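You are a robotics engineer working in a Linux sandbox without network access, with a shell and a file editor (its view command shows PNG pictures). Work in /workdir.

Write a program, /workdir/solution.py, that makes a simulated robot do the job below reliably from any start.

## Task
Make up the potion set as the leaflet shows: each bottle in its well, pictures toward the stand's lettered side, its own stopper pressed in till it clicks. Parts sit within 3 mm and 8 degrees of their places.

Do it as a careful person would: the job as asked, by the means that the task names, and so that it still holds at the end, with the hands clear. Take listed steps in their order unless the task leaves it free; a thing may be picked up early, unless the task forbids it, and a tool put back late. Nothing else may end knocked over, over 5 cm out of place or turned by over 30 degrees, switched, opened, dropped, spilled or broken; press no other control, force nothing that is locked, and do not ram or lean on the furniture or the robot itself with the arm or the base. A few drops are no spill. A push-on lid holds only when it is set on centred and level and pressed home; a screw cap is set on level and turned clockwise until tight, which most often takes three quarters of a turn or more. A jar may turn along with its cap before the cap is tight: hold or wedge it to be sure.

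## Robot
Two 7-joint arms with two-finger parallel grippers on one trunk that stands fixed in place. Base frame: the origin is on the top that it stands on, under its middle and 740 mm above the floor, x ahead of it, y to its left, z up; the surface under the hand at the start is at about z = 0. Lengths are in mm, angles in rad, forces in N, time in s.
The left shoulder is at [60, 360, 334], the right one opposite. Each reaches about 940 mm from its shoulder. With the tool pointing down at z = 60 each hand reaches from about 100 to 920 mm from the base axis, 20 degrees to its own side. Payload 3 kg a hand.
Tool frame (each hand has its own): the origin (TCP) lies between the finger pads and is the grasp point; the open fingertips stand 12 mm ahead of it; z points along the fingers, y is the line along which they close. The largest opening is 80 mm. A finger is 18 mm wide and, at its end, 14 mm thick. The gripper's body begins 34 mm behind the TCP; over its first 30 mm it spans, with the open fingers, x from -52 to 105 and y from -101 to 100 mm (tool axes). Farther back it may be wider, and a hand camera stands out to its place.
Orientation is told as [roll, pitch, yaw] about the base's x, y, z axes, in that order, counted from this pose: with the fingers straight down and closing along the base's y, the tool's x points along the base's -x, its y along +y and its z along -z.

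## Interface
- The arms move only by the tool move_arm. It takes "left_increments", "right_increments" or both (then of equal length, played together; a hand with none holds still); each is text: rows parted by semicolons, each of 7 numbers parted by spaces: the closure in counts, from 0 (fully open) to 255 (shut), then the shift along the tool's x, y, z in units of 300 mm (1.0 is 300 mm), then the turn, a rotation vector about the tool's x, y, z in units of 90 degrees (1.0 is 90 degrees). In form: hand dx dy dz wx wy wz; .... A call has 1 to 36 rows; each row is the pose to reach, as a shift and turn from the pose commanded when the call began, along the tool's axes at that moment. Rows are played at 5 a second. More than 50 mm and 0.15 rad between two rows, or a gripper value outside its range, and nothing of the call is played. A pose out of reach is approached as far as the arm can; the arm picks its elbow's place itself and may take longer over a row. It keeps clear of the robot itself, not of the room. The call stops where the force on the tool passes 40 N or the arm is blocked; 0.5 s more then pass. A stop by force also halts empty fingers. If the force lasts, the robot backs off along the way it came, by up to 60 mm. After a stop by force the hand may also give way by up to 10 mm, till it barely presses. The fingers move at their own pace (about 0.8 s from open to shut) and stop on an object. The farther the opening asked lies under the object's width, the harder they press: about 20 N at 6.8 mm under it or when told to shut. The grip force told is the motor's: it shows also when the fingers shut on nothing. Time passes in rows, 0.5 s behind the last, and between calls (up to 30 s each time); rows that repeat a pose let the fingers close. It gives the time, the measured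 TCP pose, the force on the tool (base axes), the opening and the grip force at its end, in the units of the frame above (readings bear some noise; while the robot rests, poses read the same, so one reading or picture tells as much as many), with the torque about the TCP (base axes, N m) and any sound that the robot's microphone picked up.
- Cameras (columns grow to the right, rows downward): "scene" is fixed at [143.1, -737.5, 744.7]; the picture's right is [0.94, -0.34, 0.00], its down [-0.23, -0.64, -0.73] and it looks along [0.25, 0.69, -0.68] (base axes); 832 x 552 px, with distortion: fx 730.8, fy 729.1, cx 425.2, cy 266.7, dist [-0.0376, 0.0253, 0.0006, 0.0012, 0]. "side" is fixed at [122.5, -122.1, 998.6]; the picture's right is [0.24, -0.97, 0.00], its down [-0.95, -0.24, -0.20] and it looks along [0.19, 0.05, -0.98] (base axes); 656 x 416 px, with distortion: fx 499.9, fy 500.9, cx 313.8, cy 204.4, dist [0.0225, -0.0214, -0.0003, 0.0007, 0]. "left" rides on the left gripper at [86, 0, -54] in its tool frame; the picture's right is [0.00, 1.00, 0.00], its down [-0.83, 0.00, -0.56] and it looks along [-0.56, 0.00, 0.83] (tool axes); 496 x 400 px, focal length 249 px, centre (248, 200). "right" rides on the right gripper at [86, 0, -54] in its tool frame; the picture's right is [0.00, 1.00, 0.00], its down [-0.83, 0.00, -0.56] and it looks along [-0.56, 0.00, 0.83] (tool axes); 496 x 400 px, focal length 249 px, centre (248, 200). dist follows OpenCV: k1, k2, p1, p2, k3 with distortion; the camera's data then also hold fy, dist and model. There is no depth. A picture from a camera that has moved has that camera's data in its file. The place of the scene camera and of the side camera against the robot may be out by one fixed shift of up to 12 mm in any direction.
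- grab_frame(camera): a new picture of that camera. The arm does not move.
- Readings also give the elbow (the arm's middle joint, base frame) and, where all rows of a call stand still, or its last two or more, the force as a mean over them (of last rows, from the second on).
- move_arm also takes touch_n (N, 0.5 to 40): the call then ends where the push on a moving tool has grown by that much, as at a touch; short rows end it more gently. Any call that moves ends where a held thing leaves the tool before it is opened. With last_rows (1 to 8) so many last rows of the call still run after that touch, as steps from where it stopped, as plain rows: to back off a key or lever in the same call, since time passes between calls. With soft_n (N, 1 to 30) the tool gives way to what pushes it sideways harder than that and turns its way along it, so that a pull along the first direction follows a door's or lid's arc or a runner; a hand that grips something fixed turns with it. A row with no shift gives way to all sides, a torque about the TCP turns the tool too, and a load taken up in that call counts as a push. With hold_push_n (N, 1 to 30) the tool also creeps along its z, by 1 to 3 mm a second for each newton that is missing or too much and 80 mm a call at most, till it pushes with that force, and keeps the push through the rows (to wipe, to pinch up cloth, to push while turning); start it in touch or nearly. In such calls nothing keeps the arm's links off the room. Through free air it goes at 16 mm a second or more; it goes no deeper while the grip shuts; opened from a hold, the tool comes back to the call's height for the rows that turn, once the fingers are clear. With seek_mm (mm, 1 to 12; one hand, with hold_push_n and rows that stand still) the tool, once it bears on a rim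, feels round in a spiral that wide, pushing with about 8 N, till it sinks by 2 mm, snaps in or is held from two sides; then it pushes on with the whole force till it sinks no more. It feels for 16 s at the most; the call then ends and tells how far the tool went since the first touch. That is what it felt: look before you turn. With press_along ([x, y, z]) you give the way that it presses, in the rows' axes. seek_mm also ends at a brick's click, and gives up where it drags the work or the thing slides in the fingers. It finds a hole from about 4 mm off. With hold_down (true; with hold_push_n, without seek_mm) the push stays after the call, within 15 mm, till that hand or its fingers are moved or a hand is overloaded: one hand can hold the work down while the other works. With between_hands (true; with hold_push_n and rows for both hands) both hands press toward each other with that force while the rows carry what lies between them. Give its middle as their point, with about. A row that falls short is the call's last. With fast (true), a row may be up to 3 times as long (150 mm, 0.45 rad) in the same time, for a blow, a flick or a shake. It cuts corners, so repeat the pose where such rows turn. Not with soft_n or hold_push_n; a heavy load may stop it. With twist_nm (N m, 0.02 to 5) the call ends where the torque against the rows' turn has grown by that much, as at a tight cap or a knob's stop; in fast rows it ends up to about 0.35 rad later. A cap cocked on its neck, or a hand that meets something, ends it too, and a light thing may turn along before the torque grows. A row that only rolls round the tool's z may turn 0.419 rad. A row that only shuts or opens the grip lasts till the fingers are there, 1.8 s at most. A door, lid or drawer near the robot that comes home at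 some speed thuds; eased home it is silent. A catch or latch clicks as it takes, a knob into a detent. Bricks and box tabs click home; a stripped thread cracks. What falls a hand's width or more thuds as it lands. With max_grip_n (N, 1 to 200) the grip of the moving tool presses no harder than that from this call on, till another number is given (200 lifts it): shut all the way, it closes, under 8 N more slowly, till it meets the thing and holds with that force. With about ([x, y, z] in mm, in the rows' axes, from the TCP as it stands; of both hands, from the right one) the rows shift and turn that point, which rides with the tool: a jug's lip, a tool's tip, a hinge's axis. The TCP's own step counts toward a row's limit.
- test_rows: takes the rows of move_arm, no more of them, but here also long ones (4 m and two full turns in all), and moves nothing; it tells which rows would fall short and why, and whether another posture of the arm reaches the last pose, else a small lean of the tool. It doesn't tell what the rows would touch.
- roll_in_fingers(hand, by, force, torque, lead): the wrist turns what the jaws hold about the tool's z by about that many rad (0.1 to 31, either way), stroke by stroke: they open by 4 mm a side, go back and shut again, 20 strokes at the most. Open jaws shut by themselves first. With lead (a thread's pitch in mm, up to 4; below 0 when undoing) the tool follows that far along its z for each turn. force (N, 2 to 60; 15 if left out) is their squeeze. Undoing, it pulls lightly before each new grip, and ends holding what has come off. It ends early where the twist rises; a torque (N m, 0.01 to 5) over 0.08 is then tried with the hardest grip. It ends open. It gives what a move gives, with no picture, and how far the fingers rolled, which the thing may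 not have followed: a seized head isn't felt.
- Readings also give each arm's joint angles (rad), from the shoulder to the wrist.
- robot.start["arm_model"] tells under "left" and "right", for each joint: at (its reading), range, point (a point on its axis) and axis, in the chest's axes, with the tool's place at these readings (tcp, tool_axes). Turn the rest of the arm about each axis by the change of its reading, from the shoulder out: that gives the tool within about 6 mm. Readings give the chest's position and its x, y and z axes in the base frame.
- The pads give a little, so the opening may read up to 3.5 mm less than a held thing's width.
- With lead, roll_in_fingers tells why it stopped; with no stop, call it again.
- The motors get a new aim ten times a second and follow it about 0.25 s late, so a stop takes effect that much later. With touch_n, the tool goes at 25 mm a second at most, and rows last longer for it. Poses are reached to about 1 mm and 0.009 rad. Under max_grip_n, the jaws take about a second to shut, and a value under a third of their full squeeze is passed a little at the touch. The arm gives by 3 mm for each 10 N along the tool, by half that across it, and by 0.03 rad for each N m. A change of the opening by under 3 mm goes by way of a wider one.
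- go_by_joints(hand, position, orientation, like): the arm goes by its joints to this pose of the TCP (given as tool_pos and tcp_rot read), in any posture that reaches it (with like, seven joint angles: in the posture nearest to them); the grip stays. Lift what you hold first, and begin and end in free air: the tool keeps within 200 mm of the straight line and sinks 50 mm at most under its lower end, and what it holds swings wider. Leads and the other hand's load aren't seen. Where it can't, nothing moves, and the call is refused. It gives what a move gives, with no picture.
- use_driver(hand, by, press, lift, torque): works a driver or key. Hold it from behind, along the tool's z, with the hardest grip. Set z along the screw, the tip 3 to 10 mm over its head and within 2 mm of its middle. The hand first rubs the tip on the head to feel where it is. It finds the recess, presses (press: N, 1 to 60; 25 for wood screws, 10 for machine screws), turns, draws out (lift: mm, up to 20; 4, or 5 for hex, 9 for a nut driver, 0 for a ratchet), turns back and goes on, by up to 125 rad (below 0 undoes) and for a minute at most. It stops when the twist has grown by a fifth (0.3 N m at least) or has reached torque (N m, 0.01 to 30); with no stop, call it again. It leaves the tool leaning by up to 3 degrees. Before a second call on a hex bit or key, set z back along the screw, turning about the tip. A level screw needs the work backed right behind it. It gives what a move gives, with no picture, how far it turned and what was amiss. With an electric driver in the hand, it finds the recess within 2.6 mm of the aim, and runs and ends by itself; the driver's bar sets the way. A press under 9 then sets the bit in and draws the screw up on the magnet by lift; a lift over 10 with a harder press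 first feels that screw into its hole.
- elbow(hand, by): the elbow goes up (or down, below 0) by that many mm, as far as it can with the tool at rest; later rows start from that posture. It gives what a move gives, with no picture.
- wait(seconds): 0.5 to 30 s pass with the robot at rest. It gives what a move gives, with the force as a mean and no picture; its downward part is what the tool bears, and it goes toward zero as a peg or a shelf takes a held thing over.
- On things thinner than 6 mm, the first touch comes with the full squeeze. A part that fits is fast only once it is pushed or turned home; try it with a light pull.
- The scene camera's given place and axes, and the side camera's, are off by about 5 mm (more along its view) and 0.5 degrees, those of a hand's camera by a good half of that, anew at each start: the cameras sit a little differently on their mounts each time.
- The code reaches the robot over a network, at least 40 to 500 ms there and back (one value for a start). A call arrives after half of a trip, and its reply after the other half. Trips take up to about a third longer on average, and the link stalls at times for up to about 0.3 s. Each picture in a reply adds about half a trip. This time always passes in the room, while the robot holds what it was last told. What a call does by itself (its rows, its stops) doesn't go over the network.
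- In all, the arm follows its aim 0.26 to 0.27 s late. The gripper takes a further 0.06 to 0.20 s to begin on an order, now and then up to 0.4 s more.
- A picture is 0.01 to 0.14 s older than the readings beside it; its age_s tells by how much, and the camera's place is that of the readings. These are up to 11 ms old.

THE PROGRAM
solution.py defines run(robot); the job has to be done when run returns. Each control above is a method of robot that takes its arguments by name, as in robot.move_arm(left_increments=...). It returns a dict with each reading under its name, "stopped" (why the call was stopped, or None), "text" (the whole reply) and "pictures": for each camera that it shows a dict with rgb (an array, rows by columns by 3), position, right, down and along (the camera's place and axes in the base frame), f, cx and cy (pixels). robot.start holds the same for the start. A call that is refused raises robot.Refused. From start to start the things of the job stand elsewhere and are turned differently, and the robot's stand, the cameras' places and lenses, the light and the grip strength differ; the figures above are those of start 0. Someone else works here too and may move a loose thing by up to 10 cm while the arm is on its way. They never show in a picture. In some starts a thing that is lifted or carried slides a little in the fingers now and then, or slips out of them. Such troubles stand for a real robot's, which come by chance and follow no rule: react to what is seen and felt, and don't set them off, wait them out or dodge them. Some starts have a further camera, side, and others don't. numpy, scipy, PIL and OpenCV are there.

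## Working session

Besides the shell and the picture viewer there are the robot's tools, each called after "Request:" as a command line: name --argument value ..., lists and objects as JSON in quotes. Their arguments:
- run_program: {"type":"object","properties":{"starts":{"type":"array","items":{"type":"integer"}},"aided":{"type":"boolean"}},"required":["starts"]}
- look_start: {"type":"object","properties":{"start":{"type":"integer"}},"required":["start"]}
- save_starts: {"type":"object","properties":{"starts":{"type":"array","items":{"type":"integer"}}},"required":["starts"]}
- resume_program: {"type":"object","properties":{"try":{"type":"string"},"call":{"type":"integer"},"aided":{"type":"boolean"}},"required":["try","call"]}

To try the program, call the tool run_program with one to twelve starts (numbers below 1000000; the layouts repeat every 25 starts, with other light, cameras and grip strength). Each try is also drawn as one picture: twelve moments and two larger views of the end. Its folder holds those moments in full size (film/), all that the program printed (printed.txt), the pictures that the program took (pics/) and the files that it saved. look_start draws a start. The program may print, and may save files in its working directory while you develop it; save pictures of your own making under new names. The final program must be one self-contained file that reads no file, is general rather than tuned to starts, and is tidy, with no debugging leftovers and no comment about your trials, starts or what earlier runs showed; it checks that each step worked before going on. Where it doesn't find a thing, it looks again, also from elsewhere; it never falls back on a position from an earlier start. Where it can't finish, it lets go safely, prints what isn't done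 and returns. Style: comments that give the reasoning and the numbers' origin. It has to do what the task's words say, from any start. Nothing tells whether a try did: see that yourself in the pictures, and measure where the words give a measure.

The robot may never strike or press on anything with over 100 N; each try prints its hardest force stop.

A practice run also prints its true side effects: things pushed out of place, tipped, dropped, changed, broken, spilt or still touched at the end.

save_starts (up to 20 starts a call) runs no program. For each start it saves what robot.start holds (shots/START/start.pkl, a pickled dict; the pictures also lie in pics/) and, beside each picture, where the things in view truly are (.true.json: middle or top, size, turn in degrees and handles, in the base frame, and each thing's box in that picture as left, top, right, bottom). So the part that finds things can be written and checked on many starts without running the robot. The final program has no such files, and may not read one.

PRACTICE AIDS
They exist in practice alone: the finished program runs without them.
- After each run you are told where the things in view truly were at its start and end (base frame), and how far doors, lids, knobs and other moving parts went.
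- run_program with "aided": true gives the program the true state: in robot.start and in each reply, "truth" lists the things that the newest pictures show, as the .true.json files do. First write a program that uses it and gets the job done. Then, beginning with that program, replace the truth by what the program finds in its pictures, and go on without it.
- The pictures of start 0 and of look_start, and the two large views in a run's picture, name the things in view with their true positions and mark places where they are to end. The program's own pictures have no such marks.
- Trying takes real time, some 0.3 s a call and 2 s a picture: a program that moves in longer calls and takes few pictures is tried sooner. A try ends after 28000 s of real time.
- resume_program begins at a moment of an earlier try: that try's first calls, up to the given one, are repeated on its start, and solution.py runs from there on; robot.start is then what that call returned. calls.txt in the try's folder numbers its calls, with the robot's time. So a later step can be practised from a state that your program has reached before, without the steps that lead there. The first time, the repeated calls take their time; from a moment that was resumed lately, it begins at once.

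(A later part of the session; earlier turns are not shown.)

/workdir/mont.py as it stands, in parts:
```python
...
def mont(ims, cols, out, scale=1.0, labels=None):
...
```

```bash
cd /workdir; ls; ls runs; cat xlib2.py; cat geo.py; cat mont.py; cat plotall.py | head -30
```

```text
geo.py
mont.py
pics
plotall.py
runs
shots
solution.py
start0
t_stand.py
v
xlib.py
xlib2.py
003_start18
004_start0
005_start0
006_start0
007_start25
008_start1
008_start13
008_start15
008_start16
008_start18
008_start2
008_start21
008_start7
CAMP=np.array([86.3,0,-53.8]); CAMA=np.array([[0,1,0],[-.8268,0,-.5625],[-.5625,0,.8268]])
def campose(p):
    A=np.array([p['right'],p['down'],p['along']]); R=A.T@CAMA; return p['position']-R@CAMP,R
class Y(X):
    def __init__(s,r):
        X.__init__(s,r); s.cmd={h:X.pose(s,h) for h in('left','right')}
    def pose(s,h): return s.cmd[h]
    def go(s,h,p,R,grip=None,step=45,ang=0.14,**kw):
        p=np.array(p,float)
        rows=s.rows(h,p,R,grip,step,ang)
        if grip is not None: s.grip[h]=grip
        s.last=s.r.move_arm(**{h+'_increments':rows},**kw)
        pp,RR=X.pose(s,h)
        extra=[l for l in s.last['text'].split('\n') if not l.startswith(('left_','right_','chest','t:')) and 'joints allow' not in l]
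        s.cmd[h]=(pp,RR) if s.last['stopped'] or 'out of reach' in s.last['text'] else (p,R)
        print('go',h,np.round(p,1),np.round(R2rpy(R),2),'err',np.round(pp-p,1),'t',s.last['t'],'F',s.last[h+'_wrist_force'],'w',s.last[h+'_gripper_width'],s.last[h+'_grip_force'],extra)
        return s.last
    def snap(s,h,tag):
        snap(s,h,tag); p,R=campose(s.log[-1][2]); print('   cam-cmd',(p-s.cmd[h][0]).round(2),Rot.from_matrix(R@s.cmd[h][1].T).as_rotvec().round(4),tag); return p,R
    def test(s,h,poses):
        p0,Rc=s.pose(h)
        rows='; '.join('%d '%s.grip[h]+' '.join('%.5f'%v for v in np.r_[Rc.T@(np.array(p)-p0)/300,Rot.from_matrix(Rc.T@R).as_rotvec()/(np.pi/2)]) for p,R in poses)
        return s.r.test_rows(**{h+'_increments':rows})['text']
import numpy as np, cv2, pickle
def proj(p,P):
    q=(np.asarray(P,float)-p['position'])@np.array([p['right'],p['down'],p['along']]).T
    return np.stack([p['f']*q[...,0]/q[...,2]+p['cx'],p['f']*q[...,1]/q[...,2]+p['cy']],-1)
def rect(p,o,ex,ey,w,h,s):
    u,v=np.meshgrid((np.arange(int(w*s))+.5)/s-w/2,(np.arange(int(h*s))+.5)/s-h/2)
    P=np.array(o)+u[...,None]*np.array(ex)+v[...,None]*np.array(ey)
    uv=proj(p,P).astype(np.float32)-0.5
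    return cv2.remap(p['rgb'][:,:,::-1].copy(),uv[...,0],uv[...,1],cv2.INTER_CUBIC)
def grid(im,w,h,s,step=10,x0=0,y0=0):
    for x in range(-300,300,step):
        X=int((x-x0+w/2)*s)
        if 0<=X<im.shape[1]: im[:,X]=im[:,X]*0.6+np.array([100,100,0]); cv2.putText(im,str(x),(X+1,10),0,0.35,(255,255,0))
    for y in range(-300,300,step):
        Y=int((-(y-y0)+h/2)*s)
        if 0<=Y<im.shape[0]: im[Y]=im[Y]*0.6+np.array([100,100,0]); cv2.putText(im,str(y),(0,Y-1),0,0.35,(255,255,0))
    return im
import cv2, numpy as np, sys
def mont(ims, cols, out, scale=1.0, labels=None):
    h=max(i.shape[0] for i in ims); w=max(i.shape[1] for i in ims)
    rows=(len(ims)+cols-1)//cols
    M=np.zeros((rows*h,cols*w,3),np.uint8)
    for k,i in enumerate(ims):
        y,x=(k//cols)*h,(k%cols)*w
        M[y:y+i.shape[0],x:x+i.shape[1]]=i
        if labels: cv2.putText(M,str(labels[k]),(x+3,y+14),0,0.5,(0,255,255),1)
    if scale!=1: M=cv2.resize(M,None,fx=scale,fy=scale,interpolation=cv2.INTER_AREA if scale<1 else cv2.INTER_CUBIC)
    cv2.imwrite(out,M)
import json,glob,cv2,numpy as np
from mont import mont
def truth(s):
    T={}
    for f in glob.glob(f'shots/{s}/pics/*.true.json'):
        for t in json.load(open(f))['things']: T[(t['name'],tuple(t['centre']))]=t
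    return list(T.values())
if __name__=='__main__':
    ims=[]
    col={'round':(0,180,0),'square':(200,0,120),'six-sided':(0,140,255),'oval':(0,0,200),'toadstool':(0,0,255),'pumpkin':(0,140,255),'crystal':(200,200,0),'eyeball':(120,120,120),'potion':(0,0,0)}
    for s in range(25):
        im=np.full((340,380,3),255,np.uint8)
        P=lambda x,y:(int((330-y)*0.42),int((720-x)*0.42))
        for y in(360,-360,0): cv2.circle(im,P(60 if y else 0,y),30 if y else 20,(150,150,150),-1)
        for t in truth(s):
            c=t['centre'];a=np.radians(t['yaw']);R=np.array([[np.cos(a),-np.sin(a)],[np.sin(a),np.cos(a)]])
            q=[P(*(np.array(c[:2])+R@(np.array(k)*np.array(t['size'][:2])/2))) for k in[(1,1),(1,-1),(-1,-1),(-1,1)]]
            cv2.polylines(im,[np.array(q)],True,col.get(t['name'].split()[0],(160,160,160)),2 if 'bottle' in t['name'] else 1)
        ims.append(im)
    mont(ims,5,'v/plan.png',1,list(range(25)))
    P=np.array([t['centre'] for s in range(25) for t in truth(s) if 'bottle' in t['name'] or 'stopper' in t['name']])
    print(len(P),P.min(0),P.max(0))
    for s in range(25):
        T=[t for t in truth(s) if 'bottle' in t['name'] or 'stopper' in t['name']]
        P=np.array([t['centre'][:2] for t in T]); D=np.linalg.norm(P[:,None]-P[None],axis=2)+np.eye(len(P))*999
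        print(s,len(T),D.min().round(),np.linalg.norm(P,axis=1).min().round(),np.linalg.norm(P-[60,-360],axis=1).min().round())
```

```bash
cd /workdir; cat solution.py | tail -80; cat t_stand.py
```

```text
import numpy as np, cv2, time, pickle
from scipy.spatial.transform import Rotation as Rot
R0=np.diag([-1.,1,-1])
def rpy2R(r): return Rot.from_euler('xyz',r).as_matrix()@R0
def R2rpy(R): return Rot.from_matrix(R@R0).as_euler('xyz')
class X:
    def __init__(s,robot):
        s.r=robot; s.last=robot.start; s.grip={'left':0,'right':0}; s.n=0; s.log=[]
    def pose(s,h): return np.array(s.last[h+'_tool_pos'],float),rpy2R(s.last[h+'_tcp_rot'])
    def rows(s,h,p,R,grip=None,step=45,ang=0.14):
        p0,Rc=s.pose(h); d=Rc.T@(np.array(p,float)-p0); w=Rot.from_matrix(Rc.T@R).as_rotvec()
        n=int(max(1,np.ceil(np.linalg.norm(d)/step),np.ceil(np.linalg.norm(w)/ang)))
        g=s.grip[h] if grip is None else grip
        return '; '.join('%d '%g+' '.join('%.5f'%v for v in np.r_[d*k/n/300,w*k/n/(np.pi/2)]) for k in range(1,n+1))
    def go(s,h,p,R,grip=None,step=45,ang=0.14,**kw):
        rows=s.rows(h,p,R,grip,step,ang)
        if grip is not None: s.grip[h]=grip
        t=time.time()
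        s.last=s.r.move_arm(**{h+'_increments':rows},**kw)
        pp,RR=s.pose(h)
        print('go',h,np.round(p,1),np.round(R2rpy(R),2),'err',np.round(pp-p,1),np.round(Rot.from_matrix(RR@R.T).as_rotvec(),3),s.last['stopped'],list(s.last.get('pictures',{})),'%.1fs'%(time.time()-t),'t',s.last['t'],'F',s.last[h+'_wrist_force'],'w',s.last[h+'_gripper_width'],s.last[h+'_grip_force'])
        return s.last
    def keep(s,tag,rep=None):
        rep=rep or s.last
        s.log.append((tag,rep))
    def dump(s): pickle.dump(s.log,open('log.pkl','wb'))
def lookpose(target,yaw,elev,dist,up=0):
    """tool pose so that the camera looks at target along heading yaw, elev below level"""
    pitch=-(np.radians(55.8)-elev)
    R=rpy2R([0,pitch,yaw])
    al=np.array([np.cos(yaw)*np.cos(elev-up),np.sin(yaw)*np.cos(elev-up),-np.sin(elev-up)])
    c=np.array(target,float)-al*dist
    return c-R@np.array([86,0,-54.]),R
def snap(x,cam,tag):
    r=x.r.grab_frame(camera=cam); x.log.append((tag,cam,r['pictures'][cam],{k:v for k,v in x.last.items() if k!='pictures'},r.get('truth')))
CAMP=np.array([86.3,0,-53.8]); CAMA=np.array([[0,1,0],[-.8268,0,-.5625],[-.5625,0,.8268]])
def campose(p):
    A=np.array([p['right'],p['down'],p['along']]); R=A.T@CAMA; return p['position']-R@CAMP,R
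class Y(X):
    def __init__(s,r):
        X.__init__(s,r); s.cmd={h:X.pose(s,h) for h in('left','right')}
    def pose(s,h): return s.cmd[h]
    def go(s,h,p,R,grip=None,step=45,ang=0.14,**kw):
        p=np.array(p,float)
        rows=s.rows(h,p,R,grip,step,ang)
        if grip is not None: s.grip[h]=grip
        s.last=s.r.move_arm(**{h+'_increments':rows},**kw)
        pp,RR=X.pose(s,h)
        extra=[l for l in s.last['text'].split('\n') if not l.startswith(('left_','right_','chest','t:')) and 'joints allow' not in l]
        s.cmd[h]=(pp,RR) if s.last['stopped'] or 'out of reach' in s.last['text'] else (p,R)
        print('go',h,np.round(p,1),np.round(R2rpy(R),2),'err',np.round(pp-p,1),'t',s.last['t'],'F',s.last[h+'_wrist_force'],'w',s.last[h+'_gripper_width'],s.last[h+'_grip_force'],extra)
        return s.last
    def snap(s,h,tag):
        snap(s,h,tag); p,R=campose(s.log[-1][2]); print('   cam-cmd',(p-s.cmd[h][0]).round(2),Rot.from_matrix(R@s.cmd[h][1].T).as_rotvec().round(4),tag); return p,R
    def test(s,h,poses):
        p0,Rc=s.pose(h)
        rows='; '.join('%d '%s.grip[h]+' '.join('%.5f'%v for v in np.r_[Rc.T@(np.array(p)-p0)/300,Rot.from_matrix(Rc.T@R).as_rotvec()/(np.pi/2)]) for p,R in poses)
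        return s.r.test_rows(**{h+'_increments':rows})['text']
def run(robot):
    x=Y(robot)
    def mv(h,p,R):
        x.cmd[h]=X.pose(x,h); return x.go(h,p,R)
    for h in('left','right'):
        p,R=x.pose(h); mv(h,[min(p[0],520),p[1],400],R)
    park={'left':([300,620,520],rpy2R([0,0,.8])),'right':([300,-620,520],rpy2R([0,0,-.8]))}
    mv('left',*park['left']); mv('right',*park['right'])
    for h,views in(('right',[(300,-330,380,0),(300,-130,380,0),(260,-100,340,.6),(260,-300,340,.6)]),('left',[(300,270,380,0),(300,70,380,0),(260,30,340,.6),(260,230,340,.6)])):
        for cx,cy,cz,pt in views:
            R=rpy2R([0,pt,0]); mv(h,np.array([cx,cy,cz])-R@CAMP,R); x.snap(h,'survey')
        T={t['name']:t for t in robot.start['truth']}
        c=np.array(T['potion stand']['centre']); az=np.arctan2(c[1]-(360 if h=='left' else -360),c[0]-60)
        mv(h,[380,-100,250],rpy2R([0,0,0]))
        for dy in(-1.2,0,1.2):
            R=rpy2R([0,0,az+dy]); p=np.array([np.clip(c[0],330,400),max(c[1],-200),170]); mv(h,p,R); x.snap(h,'stand')
        mv(h,[400,150 if h=='left' else -150,350],rpy2R([0,0,0]))
        mv(h,*park[h])
    snap(x,'scene','end')
    x.dump()
from geo import *
from scipy.spatial.transform import Rotation as Rot
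from scipy.optimize import least_squares
from scipy.ndimage import map_coordinates
import sys
from xlib import rpy2R
def rims(g):
    # g: hex apothem, round r, oval a, b, square half, pitch
    P=[];N=[]
    for k in range(6):
        a=np.pi/6+k*np.pi/3; n=np.array([np.cos(a),np.sin(a)]); t=np.array([-n[1],n[0]])
        for s in np.linspace(-7,7,6): P.append([-1.5*g[5],0]+n*g[0]+t*s); N.append(n)
    for a in np.arange(36)*np.pi/18:
        n=np.array([np.cos(a),np.sin(a)]); P.append([-.5*g[5],0]+n*g[1]); N.append(n)
        m=n/[g[2],g[3]]; P.append([.5*g[5],0]+n*[g[2],g[3]]); N.append(m/np.linalg.norm(m))
    for k in range(4):
        a=k*np.pi/2; n=np.array([np.cos(a),np.sin(a)]); t=np.array([-n[1],n[0]])
        for s in np.linspace(-13,13,9): P.append([1.5*g[5],0]+n*g[4]+t*s); N.append(n)
    return np.c_[P,np.zeros(len(P))],np.c_[N,np.zeros(len(P))]
def cam(p,c):
    A=np.array([p['right'],p['down'],p['along']]); q=dict(p)
    q['position']=p['position']+A.T@c[:3]; A=Rot.from_rotvec(c[3:6]).as_matrix()@A
    q['right'],q['down'],q['along']=A; return q
run,camn=sys.argv[1:3]
L=[l for l in pickle.load(open(f'runs/{run}/log.pkl','rb')) if l[1]==camn]
x=np.r_[np.zeros(6),366,-97,20,-np.pi/2,17.8,17.8,20.8,14.3,16.8,56,0,0]
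def world(x):
    P,N=rims(x[10:16]); R=Rot.from_euler('z',x[9]).as_matrix(); return P@R.T+x[6:9],N@R.T
for it,rng in enumerate((8,5,3,2,2)):
    P,N=world(x); obs=[]
    for l in L:
        p=cam(l[2],x[:6]); z=(P-p['position'])@p['along']
        uv=proj(p,P); T=np.cross(N,[0,0,1]); t=proj(p,P+T*.1)-uv; t/=np.linalg.norm(t,axis=1)[:,None]; n=np.c_[t[:,1],-t[:,0]]
        w=np.abs(((proj(p,P+N)-uv)*n).sum(1))
        ok=(z>40)&(z<260)&(uv[:,0]>8)&(uv[:,0]<488)&(uv[:,1]>8)&(uv[:,1]<260)&(w>0.7)
        if ok.sum()<20: continue
        im=l[2]['rgb'].astype(float); G=(im[...,0]+im[...,1])/2-im[...,2]*1.15; V=im.mean(2)
        s=np.arange(-rng-5,rng+5.01,.25)
        idx=[];m=[]
        for i in np.where(ok)[0]:
            q=uv[i]+s[:,None]*n[i]-.5
            g=map_coordinates(V,[q[:,1],q[:,0]],order=1); gg=map_coordinates(G,[q[:,1],q[:,0]],order=1)
            h=int(round((w[i]*1.1+1.2)*4)); 
            if h>20: h=20
            sc=g[20:-20]-np.maximum(g[20-h:len(g)-20-h],g[20+h:len(g)-20+h]); k=np.argmax(sc)
            if sc[k]<0.45*g[k+20] or gg[k+20]<0.1*g[k+20] or sc[k]<12: continue
            k+=20; seg=g[k-h:k+h+1]
            # half-height crossings
            a=(seg[0]+seg[h])/2; b=(seg[-1]+seg[h])/2
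            i0=np.where(seg[:h+1]<a)[0][-1]; i1=h+np.where(seg[h:]<b)[0][0]
            e0=i0+(a-seg[i0])/(seg[i0+1]-seg[i0]); e1=i1-(b-seg[i1])/(seg[i1-1]-seg[i1])
            c=s[k]+((e0+e1)/2-h)/4
            idx.append(i); m.append(np.r_[uv[i]+c*n[i],n[i],(e1-e0)/4/w[i],w[i]])
        if len(idx)>20: obs.append((l,np.array(idx),np.array(m)))
    def res(x,split=False):
        P,N=world(x); r=[((proj(cam(l[2],x[:6]),P[i])+x[16:18]*0-m[:,:2])*m[:,2:4]).sum(1) for l,i,m in obs]
        return r if split else np.concatenate(r+[x[16:18]])
    x=least_squares(res,x,loss='soft_l1',f_scale=.3,x_scale=[1,1,1,.01,.01,.01,1,1,1,.01]+[1]*8).x
    r=res(x); print(len(obs),len(r),np.median(abs(r)).round(3),x.round(3))
M=np.concatenate([m for l,i,m in obs]); print('rim width',np.median(M[M[:,5]>1.6,4]))
P,N=world(x)
for (l,i,m),r in zip(obs,res(x,True)):
    f=lambda d:((proj(cam(l[2],x[:6]),P[i]+np.r_[d,0])-m[:,:2])*m[:,2:4]).sum(1)
    s=least_squares(f,np.zeros(2),loss='soft_l1',f_scale=.3)
    R=rpy2R(l[3][camn+'_tcp_rot']); 
    print(l[0][:20],len(r),np.median(abs(r)).round(2),s.x.round(2),np.median(abs(s.fun)).round(2), (R.T@(l[2]['position']-np.array(l[3][camn+'_tool_pos']))).round(1),(R.T@l[2]['along']).round(4))
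```

```bash
cd /workdir; cat > v_log.py <<'E'
import sys,pickle,cv2
from mont import mont
L=pickle.load(open(f'runs/{sys.argv[1]}/log.pkl','rb'))
sel=[l for l in L if l[1]!='scene']
if len(sys.argv)>2: sel=[sel[int(i)] for i in sys.argv[2].split(',')]
mont([l[2]['rgb'][::-1,::-1,::-1].copy() for l in sel],4,'v/a.png',1,[f'{i} {l[0]} {l[1]}' for i,l in enumerate(sel)])
E
python v_log.py 008_start15; tail -30 runs/008_start15/printed.txt | cut -c1-200
```

```text
go right [ 300.8 -100.   246.9] [0.  0.6 0. ] err [-2.1 -0.3  0.6] t 18.4 F [0.6, 0.9, 0.3] w 80.2 0.0 []
   cam-cmd [-1.91 -0.19  0.85] [ 0.0035 -0.0085  0.0044] survey
go right [ 300.8 -300.   246.9] [0.  0.6 0. ] err [ 0.9 -1.3 -3. ] t 21.0 F [-1.4, -0.7, -0.1] w 80.2 0.1 []
   cam-cmd [ 0.98 -0.53 -2.84] [-0.0019  0.0034 -0.0014] survey
go right [ 380. -100.  250.] [0. 0. 0.] err [-0.6  3.7  1.8] t 23.5 F [-0.6, 0.0, -0.4] w 80.2 0.0 []
go right [400. -22. 170.] [ 0.    0.   -0.44] err [ 0.2 -0.3  0.6] t 25.2 F [-0.2, -0.5, 0.3] w 80.2 0.0 []
   cam-cmd [-0.08 -0.41  0.7 ] [ 0.0049 -0.0048  0.0067] stand
go right [400. -22. 170.] [0.   0.   0.76] err [ 0.5 -1.7 -1. ] t 28.6 F [0.4, -0.1, -0.3] w 80.2 0.1 []
   cam-cmd [ 0.65 -0.87 -1.01] [ 0.0021 -0.0011  0.0018] stand
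go right [400. -22. 170.] [0.   0.   1.96] err [0.3 0.3 0.8] t 31.8 F [0.2, -0.5, 0.3] w 80.2 0.1 []
   cam-cmd [-0.08  0.65  0.61] [0.0005 0.0022 0.003 ] stand
go right [ 400. -150.  350.] [0. 0. 0.] err [-1.3  0.8  0. ] t 36.4 F [-0.5, 0.8, 0.1] w 80.2 0.1 []
go right [ 300. -620.  520.] [ 0.   0.  -0.8] err [1.8 0.1 1.8] t 39.8 F [-0.4, 0.0, -0.2] w 80.2 0.1 []
go left [386.3 270.  326.2] [0. 0. 0.] err [-3.   1.4 -2. ] t 43.6 F [-0.5, -0.2, -0.2] w 80.0 0.1 []
   cam-cmd [-3.39  1.56 -1.72] [-0.0005  0.0037 -0.0025] survey
go left [386.3  70.  326.2] [0. 0. 0.] err [1.4 0.8 0.9] t 46.0 F [0.0, -1.1, 0.1] w 80.0 0.1 []
   cam-cmd [1.17 0.94 0.86] [ 0.0022 -0.0031  0.0002] survey
go left [300.8  30.  246.9] [0.  0.6 0. ] err [ 1.5 -1.8 -0.8] t 48.5 F [0.6, -0.4, -0.6] w 80.0 0.0 []
   cam-cmd [ 1.7  -1.6  -0.71] [-0.0089 -0.0022  0.0006] survey
go left [300.8 230.  246.9] [0.  0.6 0. ] err [-2. -1.  2.] t 50.9 F [0.0, 0.2, -0.3] w 80.0 0.0 []
   cam-cmd [-2.57 -0.72  1.73] [-0.0012  0.0018  0.0074] survey
go left [ 380. -100.  250.] [0. 0. 0.] err [-1.7  0.9 -2.2] t 54.0 F [0.8, 0.1, 0.0] w 80.0 0.0 []
go left [400. -22. 170.] [ 0.    0.   -2.02] err [ 0.1  0.1 -1.1] t 58.1 F [-0.5, -0.4, 0.7] w 80.0 0.1 []
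   cam-cmd [ 0.06 -0.02 -1.09] [-0.0041 -0.0001  0.0037] stand
go left [400. -22. 170.] [ 0.    0.   -0.82] err [ 0.6 -0.4 -0.6] t 61.3 F [-0.6, -0.2, -0.1] w 80.0 0.2 []
   cam-cmd [ 0.11 -0.46 -0.37] [-0.0028 -0.0007  0.0036] stand
go left [400. -22. 170.] [0.   0.   0.38] err [0.1 0.2 1.1] t 64.8 F [-0.3, 0.4, 0.6] w 80.0 0.0 []
   cam-cmd [-0.66  0.17  1.25] [-0.0002 -0.002  -0.0008] stand
go left [400. 150. 350.] [0. 0. 0.] err [-2.4 -1.2  2.4] t 67.4 F [0.0, 0.2, -1.0] w 80.0 0.1 []
go left [300. 620. 520.] [0.  0.  0.8] err [ 3.  -2.  -2.1] t 70.8 F [2.8, -7.4, -2.4] w 80.0 0.1 []
```

View /workdir/v/a.png

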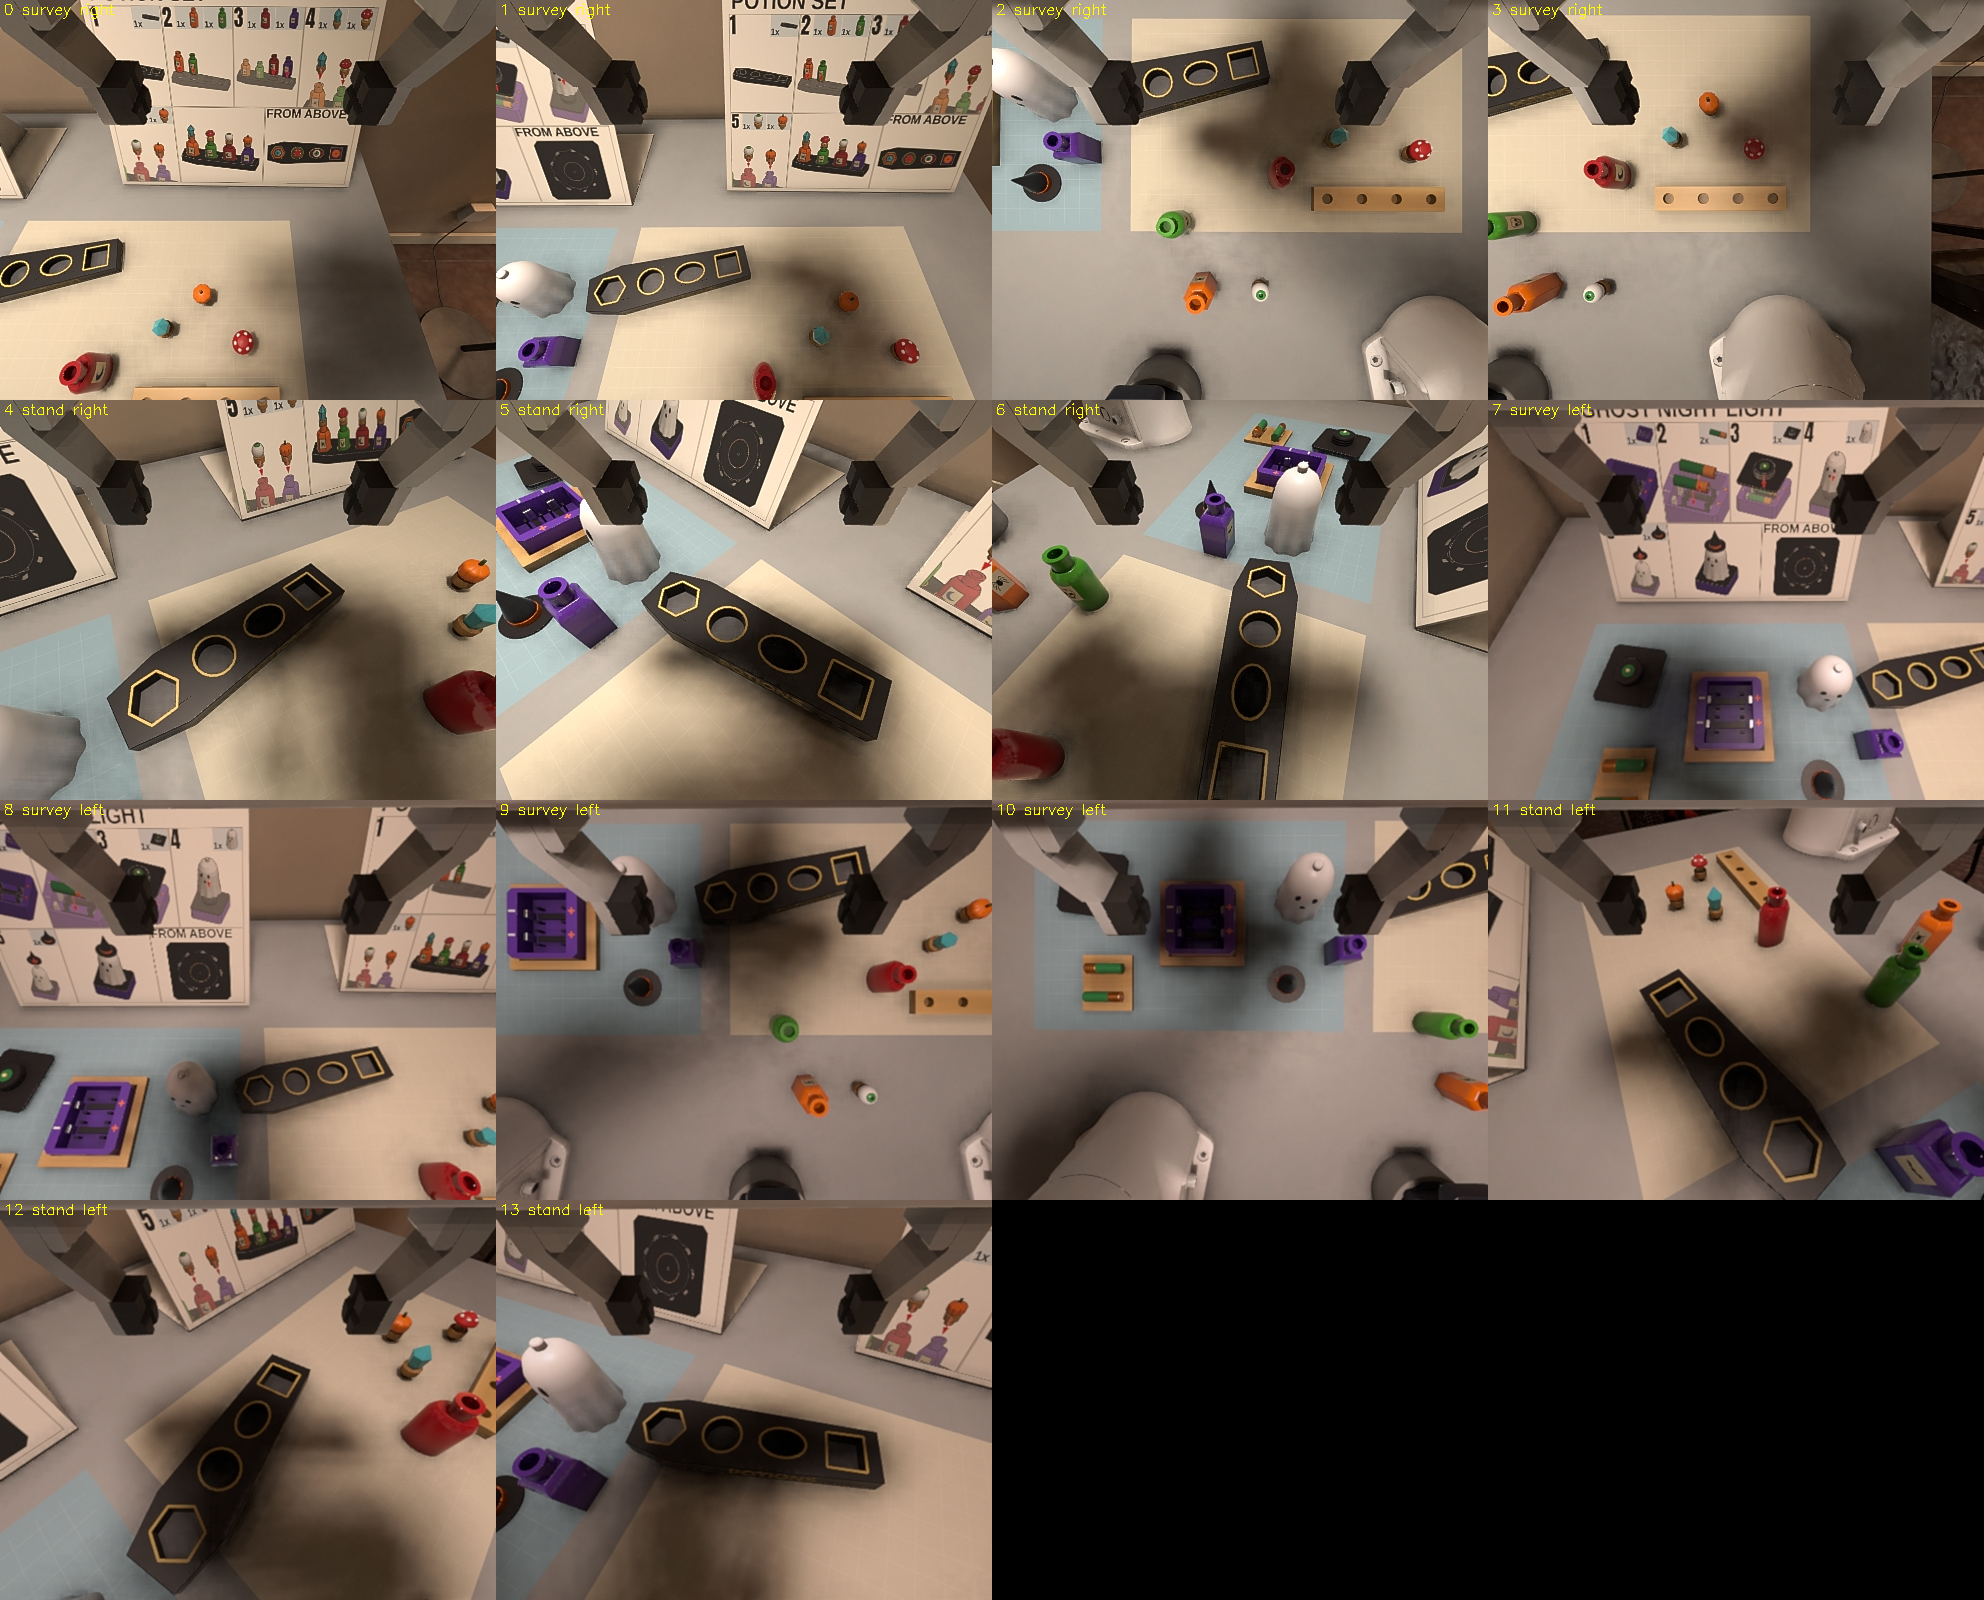

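```bash
cd /workdir; ls runs/008_start15 runs/008_start15/film; python - <<'E'
import pickle,cv2,glob
from mont import mont
ims=[]
for s in (15,1,18,21):
    L=pickle.load(open(f'runs/008_start{s}/log.pkl','rb'))
    ims.append(L[-1][2]['rgb'][:,:,::-1].copy())
mont(ims,2,'v/a.png')
E
for s in 1 2 7 13 16 18 21; do tail -1 runs/008_start$s/printed.txt | cut -c1-160; done
```

```text
runs/008_start15:
calls.txt
film
film.png
log.pkl
pics
printed.txt
solution.py

runs/008_start15/film:
00_0s.png
01_8s.png
02_14s.png
03_25s.png
04_32s.png
05_40s.png
06_46s.png
07_52s.png
08_58s.png
09_71s.png
10_71s.png
11_72s.png
go left [300. 620. 520.] [0.  0.  0.8] err [-0.1  0.1  0.5] t 60.6 F [0.5, 0.2, -0.6] w 80.3 0.1 []
go left [300. 620. 520.] [0.  0.  0.8] err [ 1.   0.2 -0.5] t 77.6 F [0.6, -0.4, -0.5] w 80.3 0.0 []
go left [300. 620. 520.] [0.  0.  0.8] err [-0.2 -2.8  1.7] t 58.5 F [0.0, -0.6, 0.2] w 80.0 0.0 []
go left [300. 620. 520.] [0.  0.  0.8] err [-1.4 -3.8  4.9] t 56.6 F [0.1, -0.2, 0.3] w 79.9 0.1 []
go left [300. 620. 520.] [0.  0.  0.8] err [ 0.4 -0.2  1.7] t 73.6 F [-0.9, 0.4, -1.5] w 79.9 0.0 []
go left [300. 620. 520.] [0.  0.  0.8] err [-1.6 -0.3  1. ] t 67.7 F [0.0, 0.4, -0.4] w 80.0 0.1 []
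go left [300. 620. 520.] [0.  0.  0.8] err [ 2.8 -0.6  7. ] t 62.4 F [0.8, -0.1, 0.0] w 80.4 0.1 []
```

View /workdir/v/a.png

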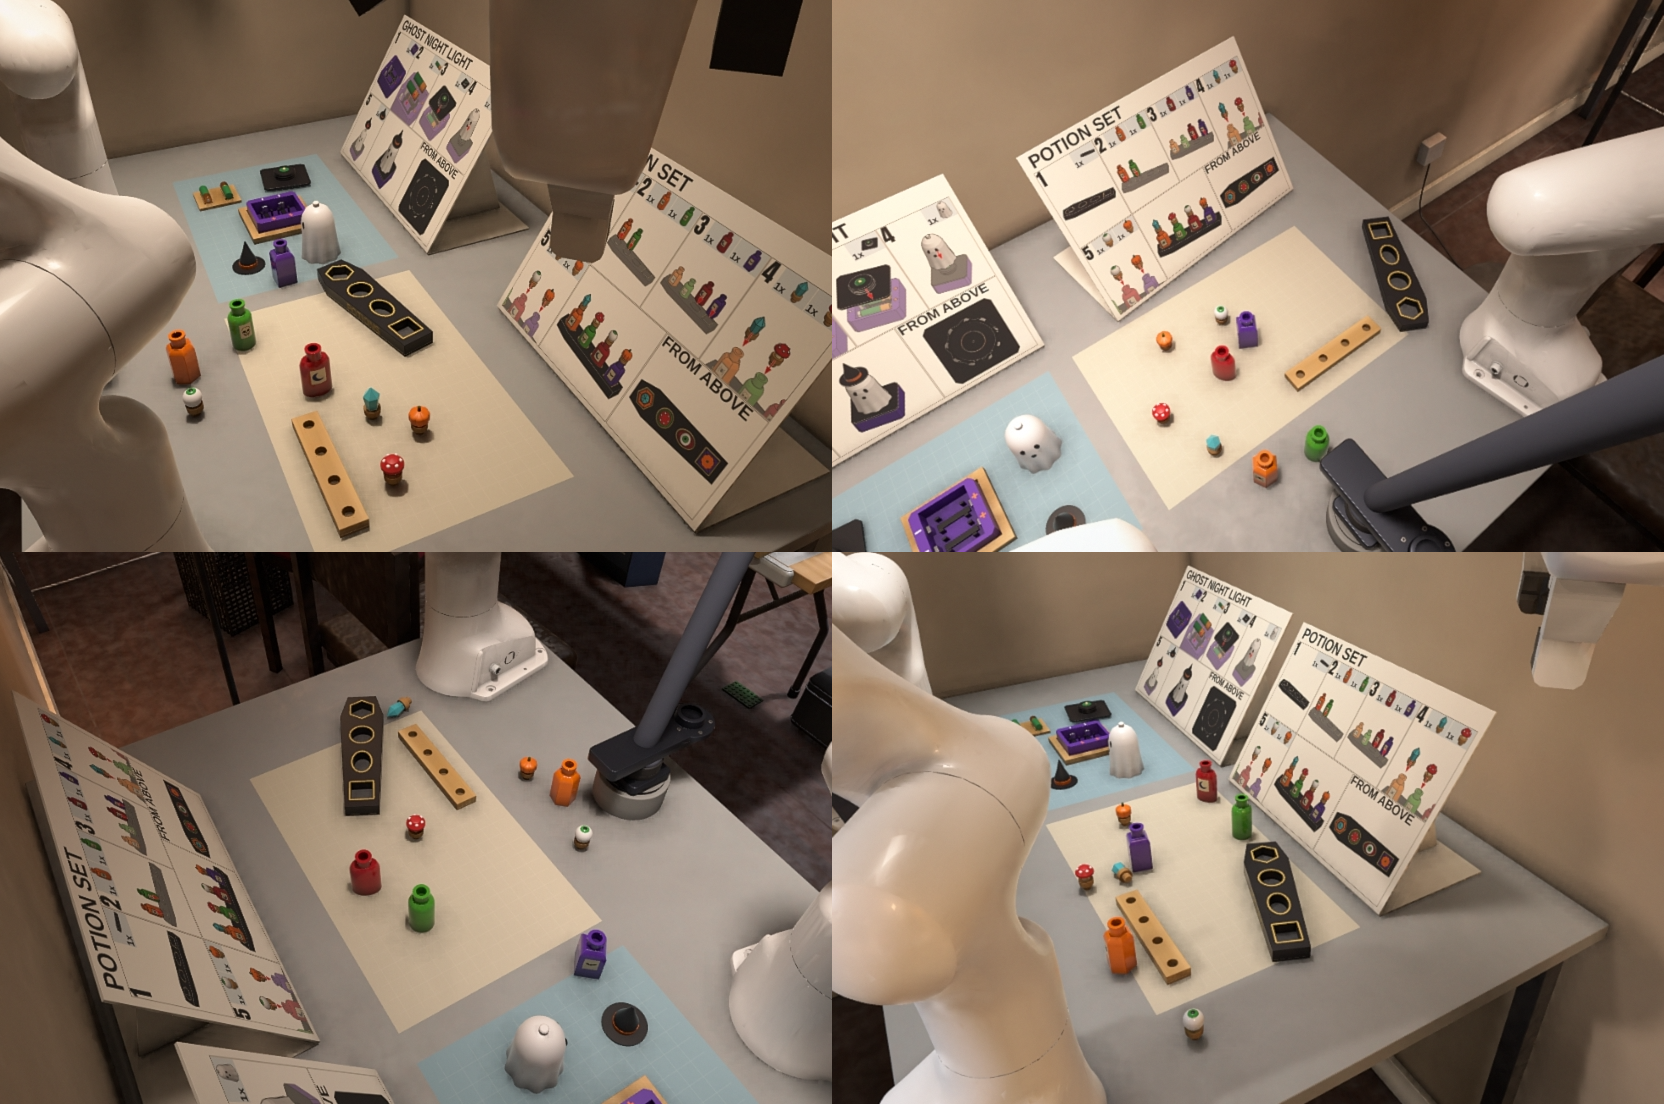

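```bash
cd /workdir; python - <<'E'
import pickle,cv2,numpy as np
from mont import mont
ims=[];lab=[]
for s in (1,2,7,13,16,18,21,15):
    L=pickle.load(open(f'runs/008_start{s}/log.pkl','rb'))
    for i in (2,9):
        ims.append(L[i][2]['rgb'][::-1,::-1,::-1].copy()); lab.append(f'{s} {L[i][1]}')
mont(ims,4,'v/a.png',1,lab)
print(L[2][4][:3])
import json
st=pickle.load(open('shots/0/start.pkl','rb'))
print(json.dumps(st['arm_model'])[:2200])
print({k:(v if k!='rgb' else 0) for k,v in L[2][2].items()})
E
```

```text
[{'name': 'potion stand', 'centre': [415.0, -22.0, 10.0], 'size': [228.0, 66.0, 20.0], 'yaw': -77.0, 'tilt': 0, 'foot_top_z': [0.0, 20.0]}, {'name': 'round potion bottle', 'centre': [229.0, -20.0, 35.0], 'size': [32.0, 32.0, 70.0], 'yaw': 13.0, 'tilt': 0, 'foot_top_z': [0.0, 70.0]}, {'name': 'square potion bottle', 'centre': [322.0, 102.0, 35.0], 'size': [30.0, 30.0, 70.0], 'yaw': 93.0, 'tilt': 0, 'foot_top_z': [0.0, 70.0]}]
{"left": {"at": [0.41364, 0.17994, 0.10332, 1.84045, -0.02042, 1.12225, 0.52412], "range": [[-2.86234, 2.86234], [-1.72788, 1.72788], [-2.86234, 2.86234], [0.10472, 3.03687], [-2.86234, 2.86234], [-0.57596, 3.12414], [-3.64774, 2.07694]], "point": [[60.0, 360.0, 0.0], [60.0, 360.0, 0.0], [111.8, 337.3, 310.9], [182.3, 297.0, 296.3], [513.6, 107.4, 204.1], [513.6, 107.4, 204.1], [589.8, 63.3, 97.1]], "axis": [[0.0, 0.0, -1.0], [0.402, 0.9156, 0.0], [-0.1638, 0.0719, -0.9839], [0.4928, 0.87, -0.0185], [-0.7801, 0.451, 0.4336], [0.5006, 0.8657, 0.0], [0.0, 0.0, 1.0]], "slides": [false, false, false, false, false, false, false], "tcp": [589.8, 63.3, -2.9], "tool_axes": [[-1.0, 0.0001, 0.0], [0.0001, 1.0, 0.0], [0.0, 0.0, -1.0]]}, "right": {"at": [-0.0562, -0.16179, 0.01937, 2.48605, 0.00419, 0.81734, -0.04014], "range": [[-2.86234, 2.86234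], [-1.72788, 1.72788], [-2.86234, 2.86234], [0.10472, 3.03687], [-2.86234, 2.86234], [-0.57596, 3.12414], [-3.64774, 2.07694]], "point": [[60.0, -360.0, 0.0], [60.0, -360.0, 0.0], [9.2, -357.1, 311.9], [90.5, -360.1, 325.2], [426.8, -373.2, 122.6], [426.8, -373.2, 122.6], [514.7, -376.7, 15.6]], "axis": [[0.0, 0.0, 1.0], [0.0562, 0.9984, 0.0], [-0.1608, 0.009, 0.9869], [0.037, 0.9993, -0.0031], [0.7288, -0.0291, -0.6842], [0.0399, 0.9992, 0.0], [0.0, 0.0, -1.0]], "slides": [false, false, false, false, false, false, false], "tcp": [514.7, -376.7, -84.4], "tool_axes": [[-1.0, -0.0001, 0.0], [-0.0001, 1.0, 0.0], [0.0, 0.0, -1.0]]}}
{'position': array([ 257.3, -100.7,  340.5]), 'right': array([-0.0044,  1.    ,  0.0034]), 'down': array([1.    , 0.0044, 0.0059]), 'along': array([ 0.0059,  0.0035, -1.    ]), 'f': 249.2, 'cx': 248.0, 'cy': 200.0, 'age_s': 0.043, 'rgb': 0}
```

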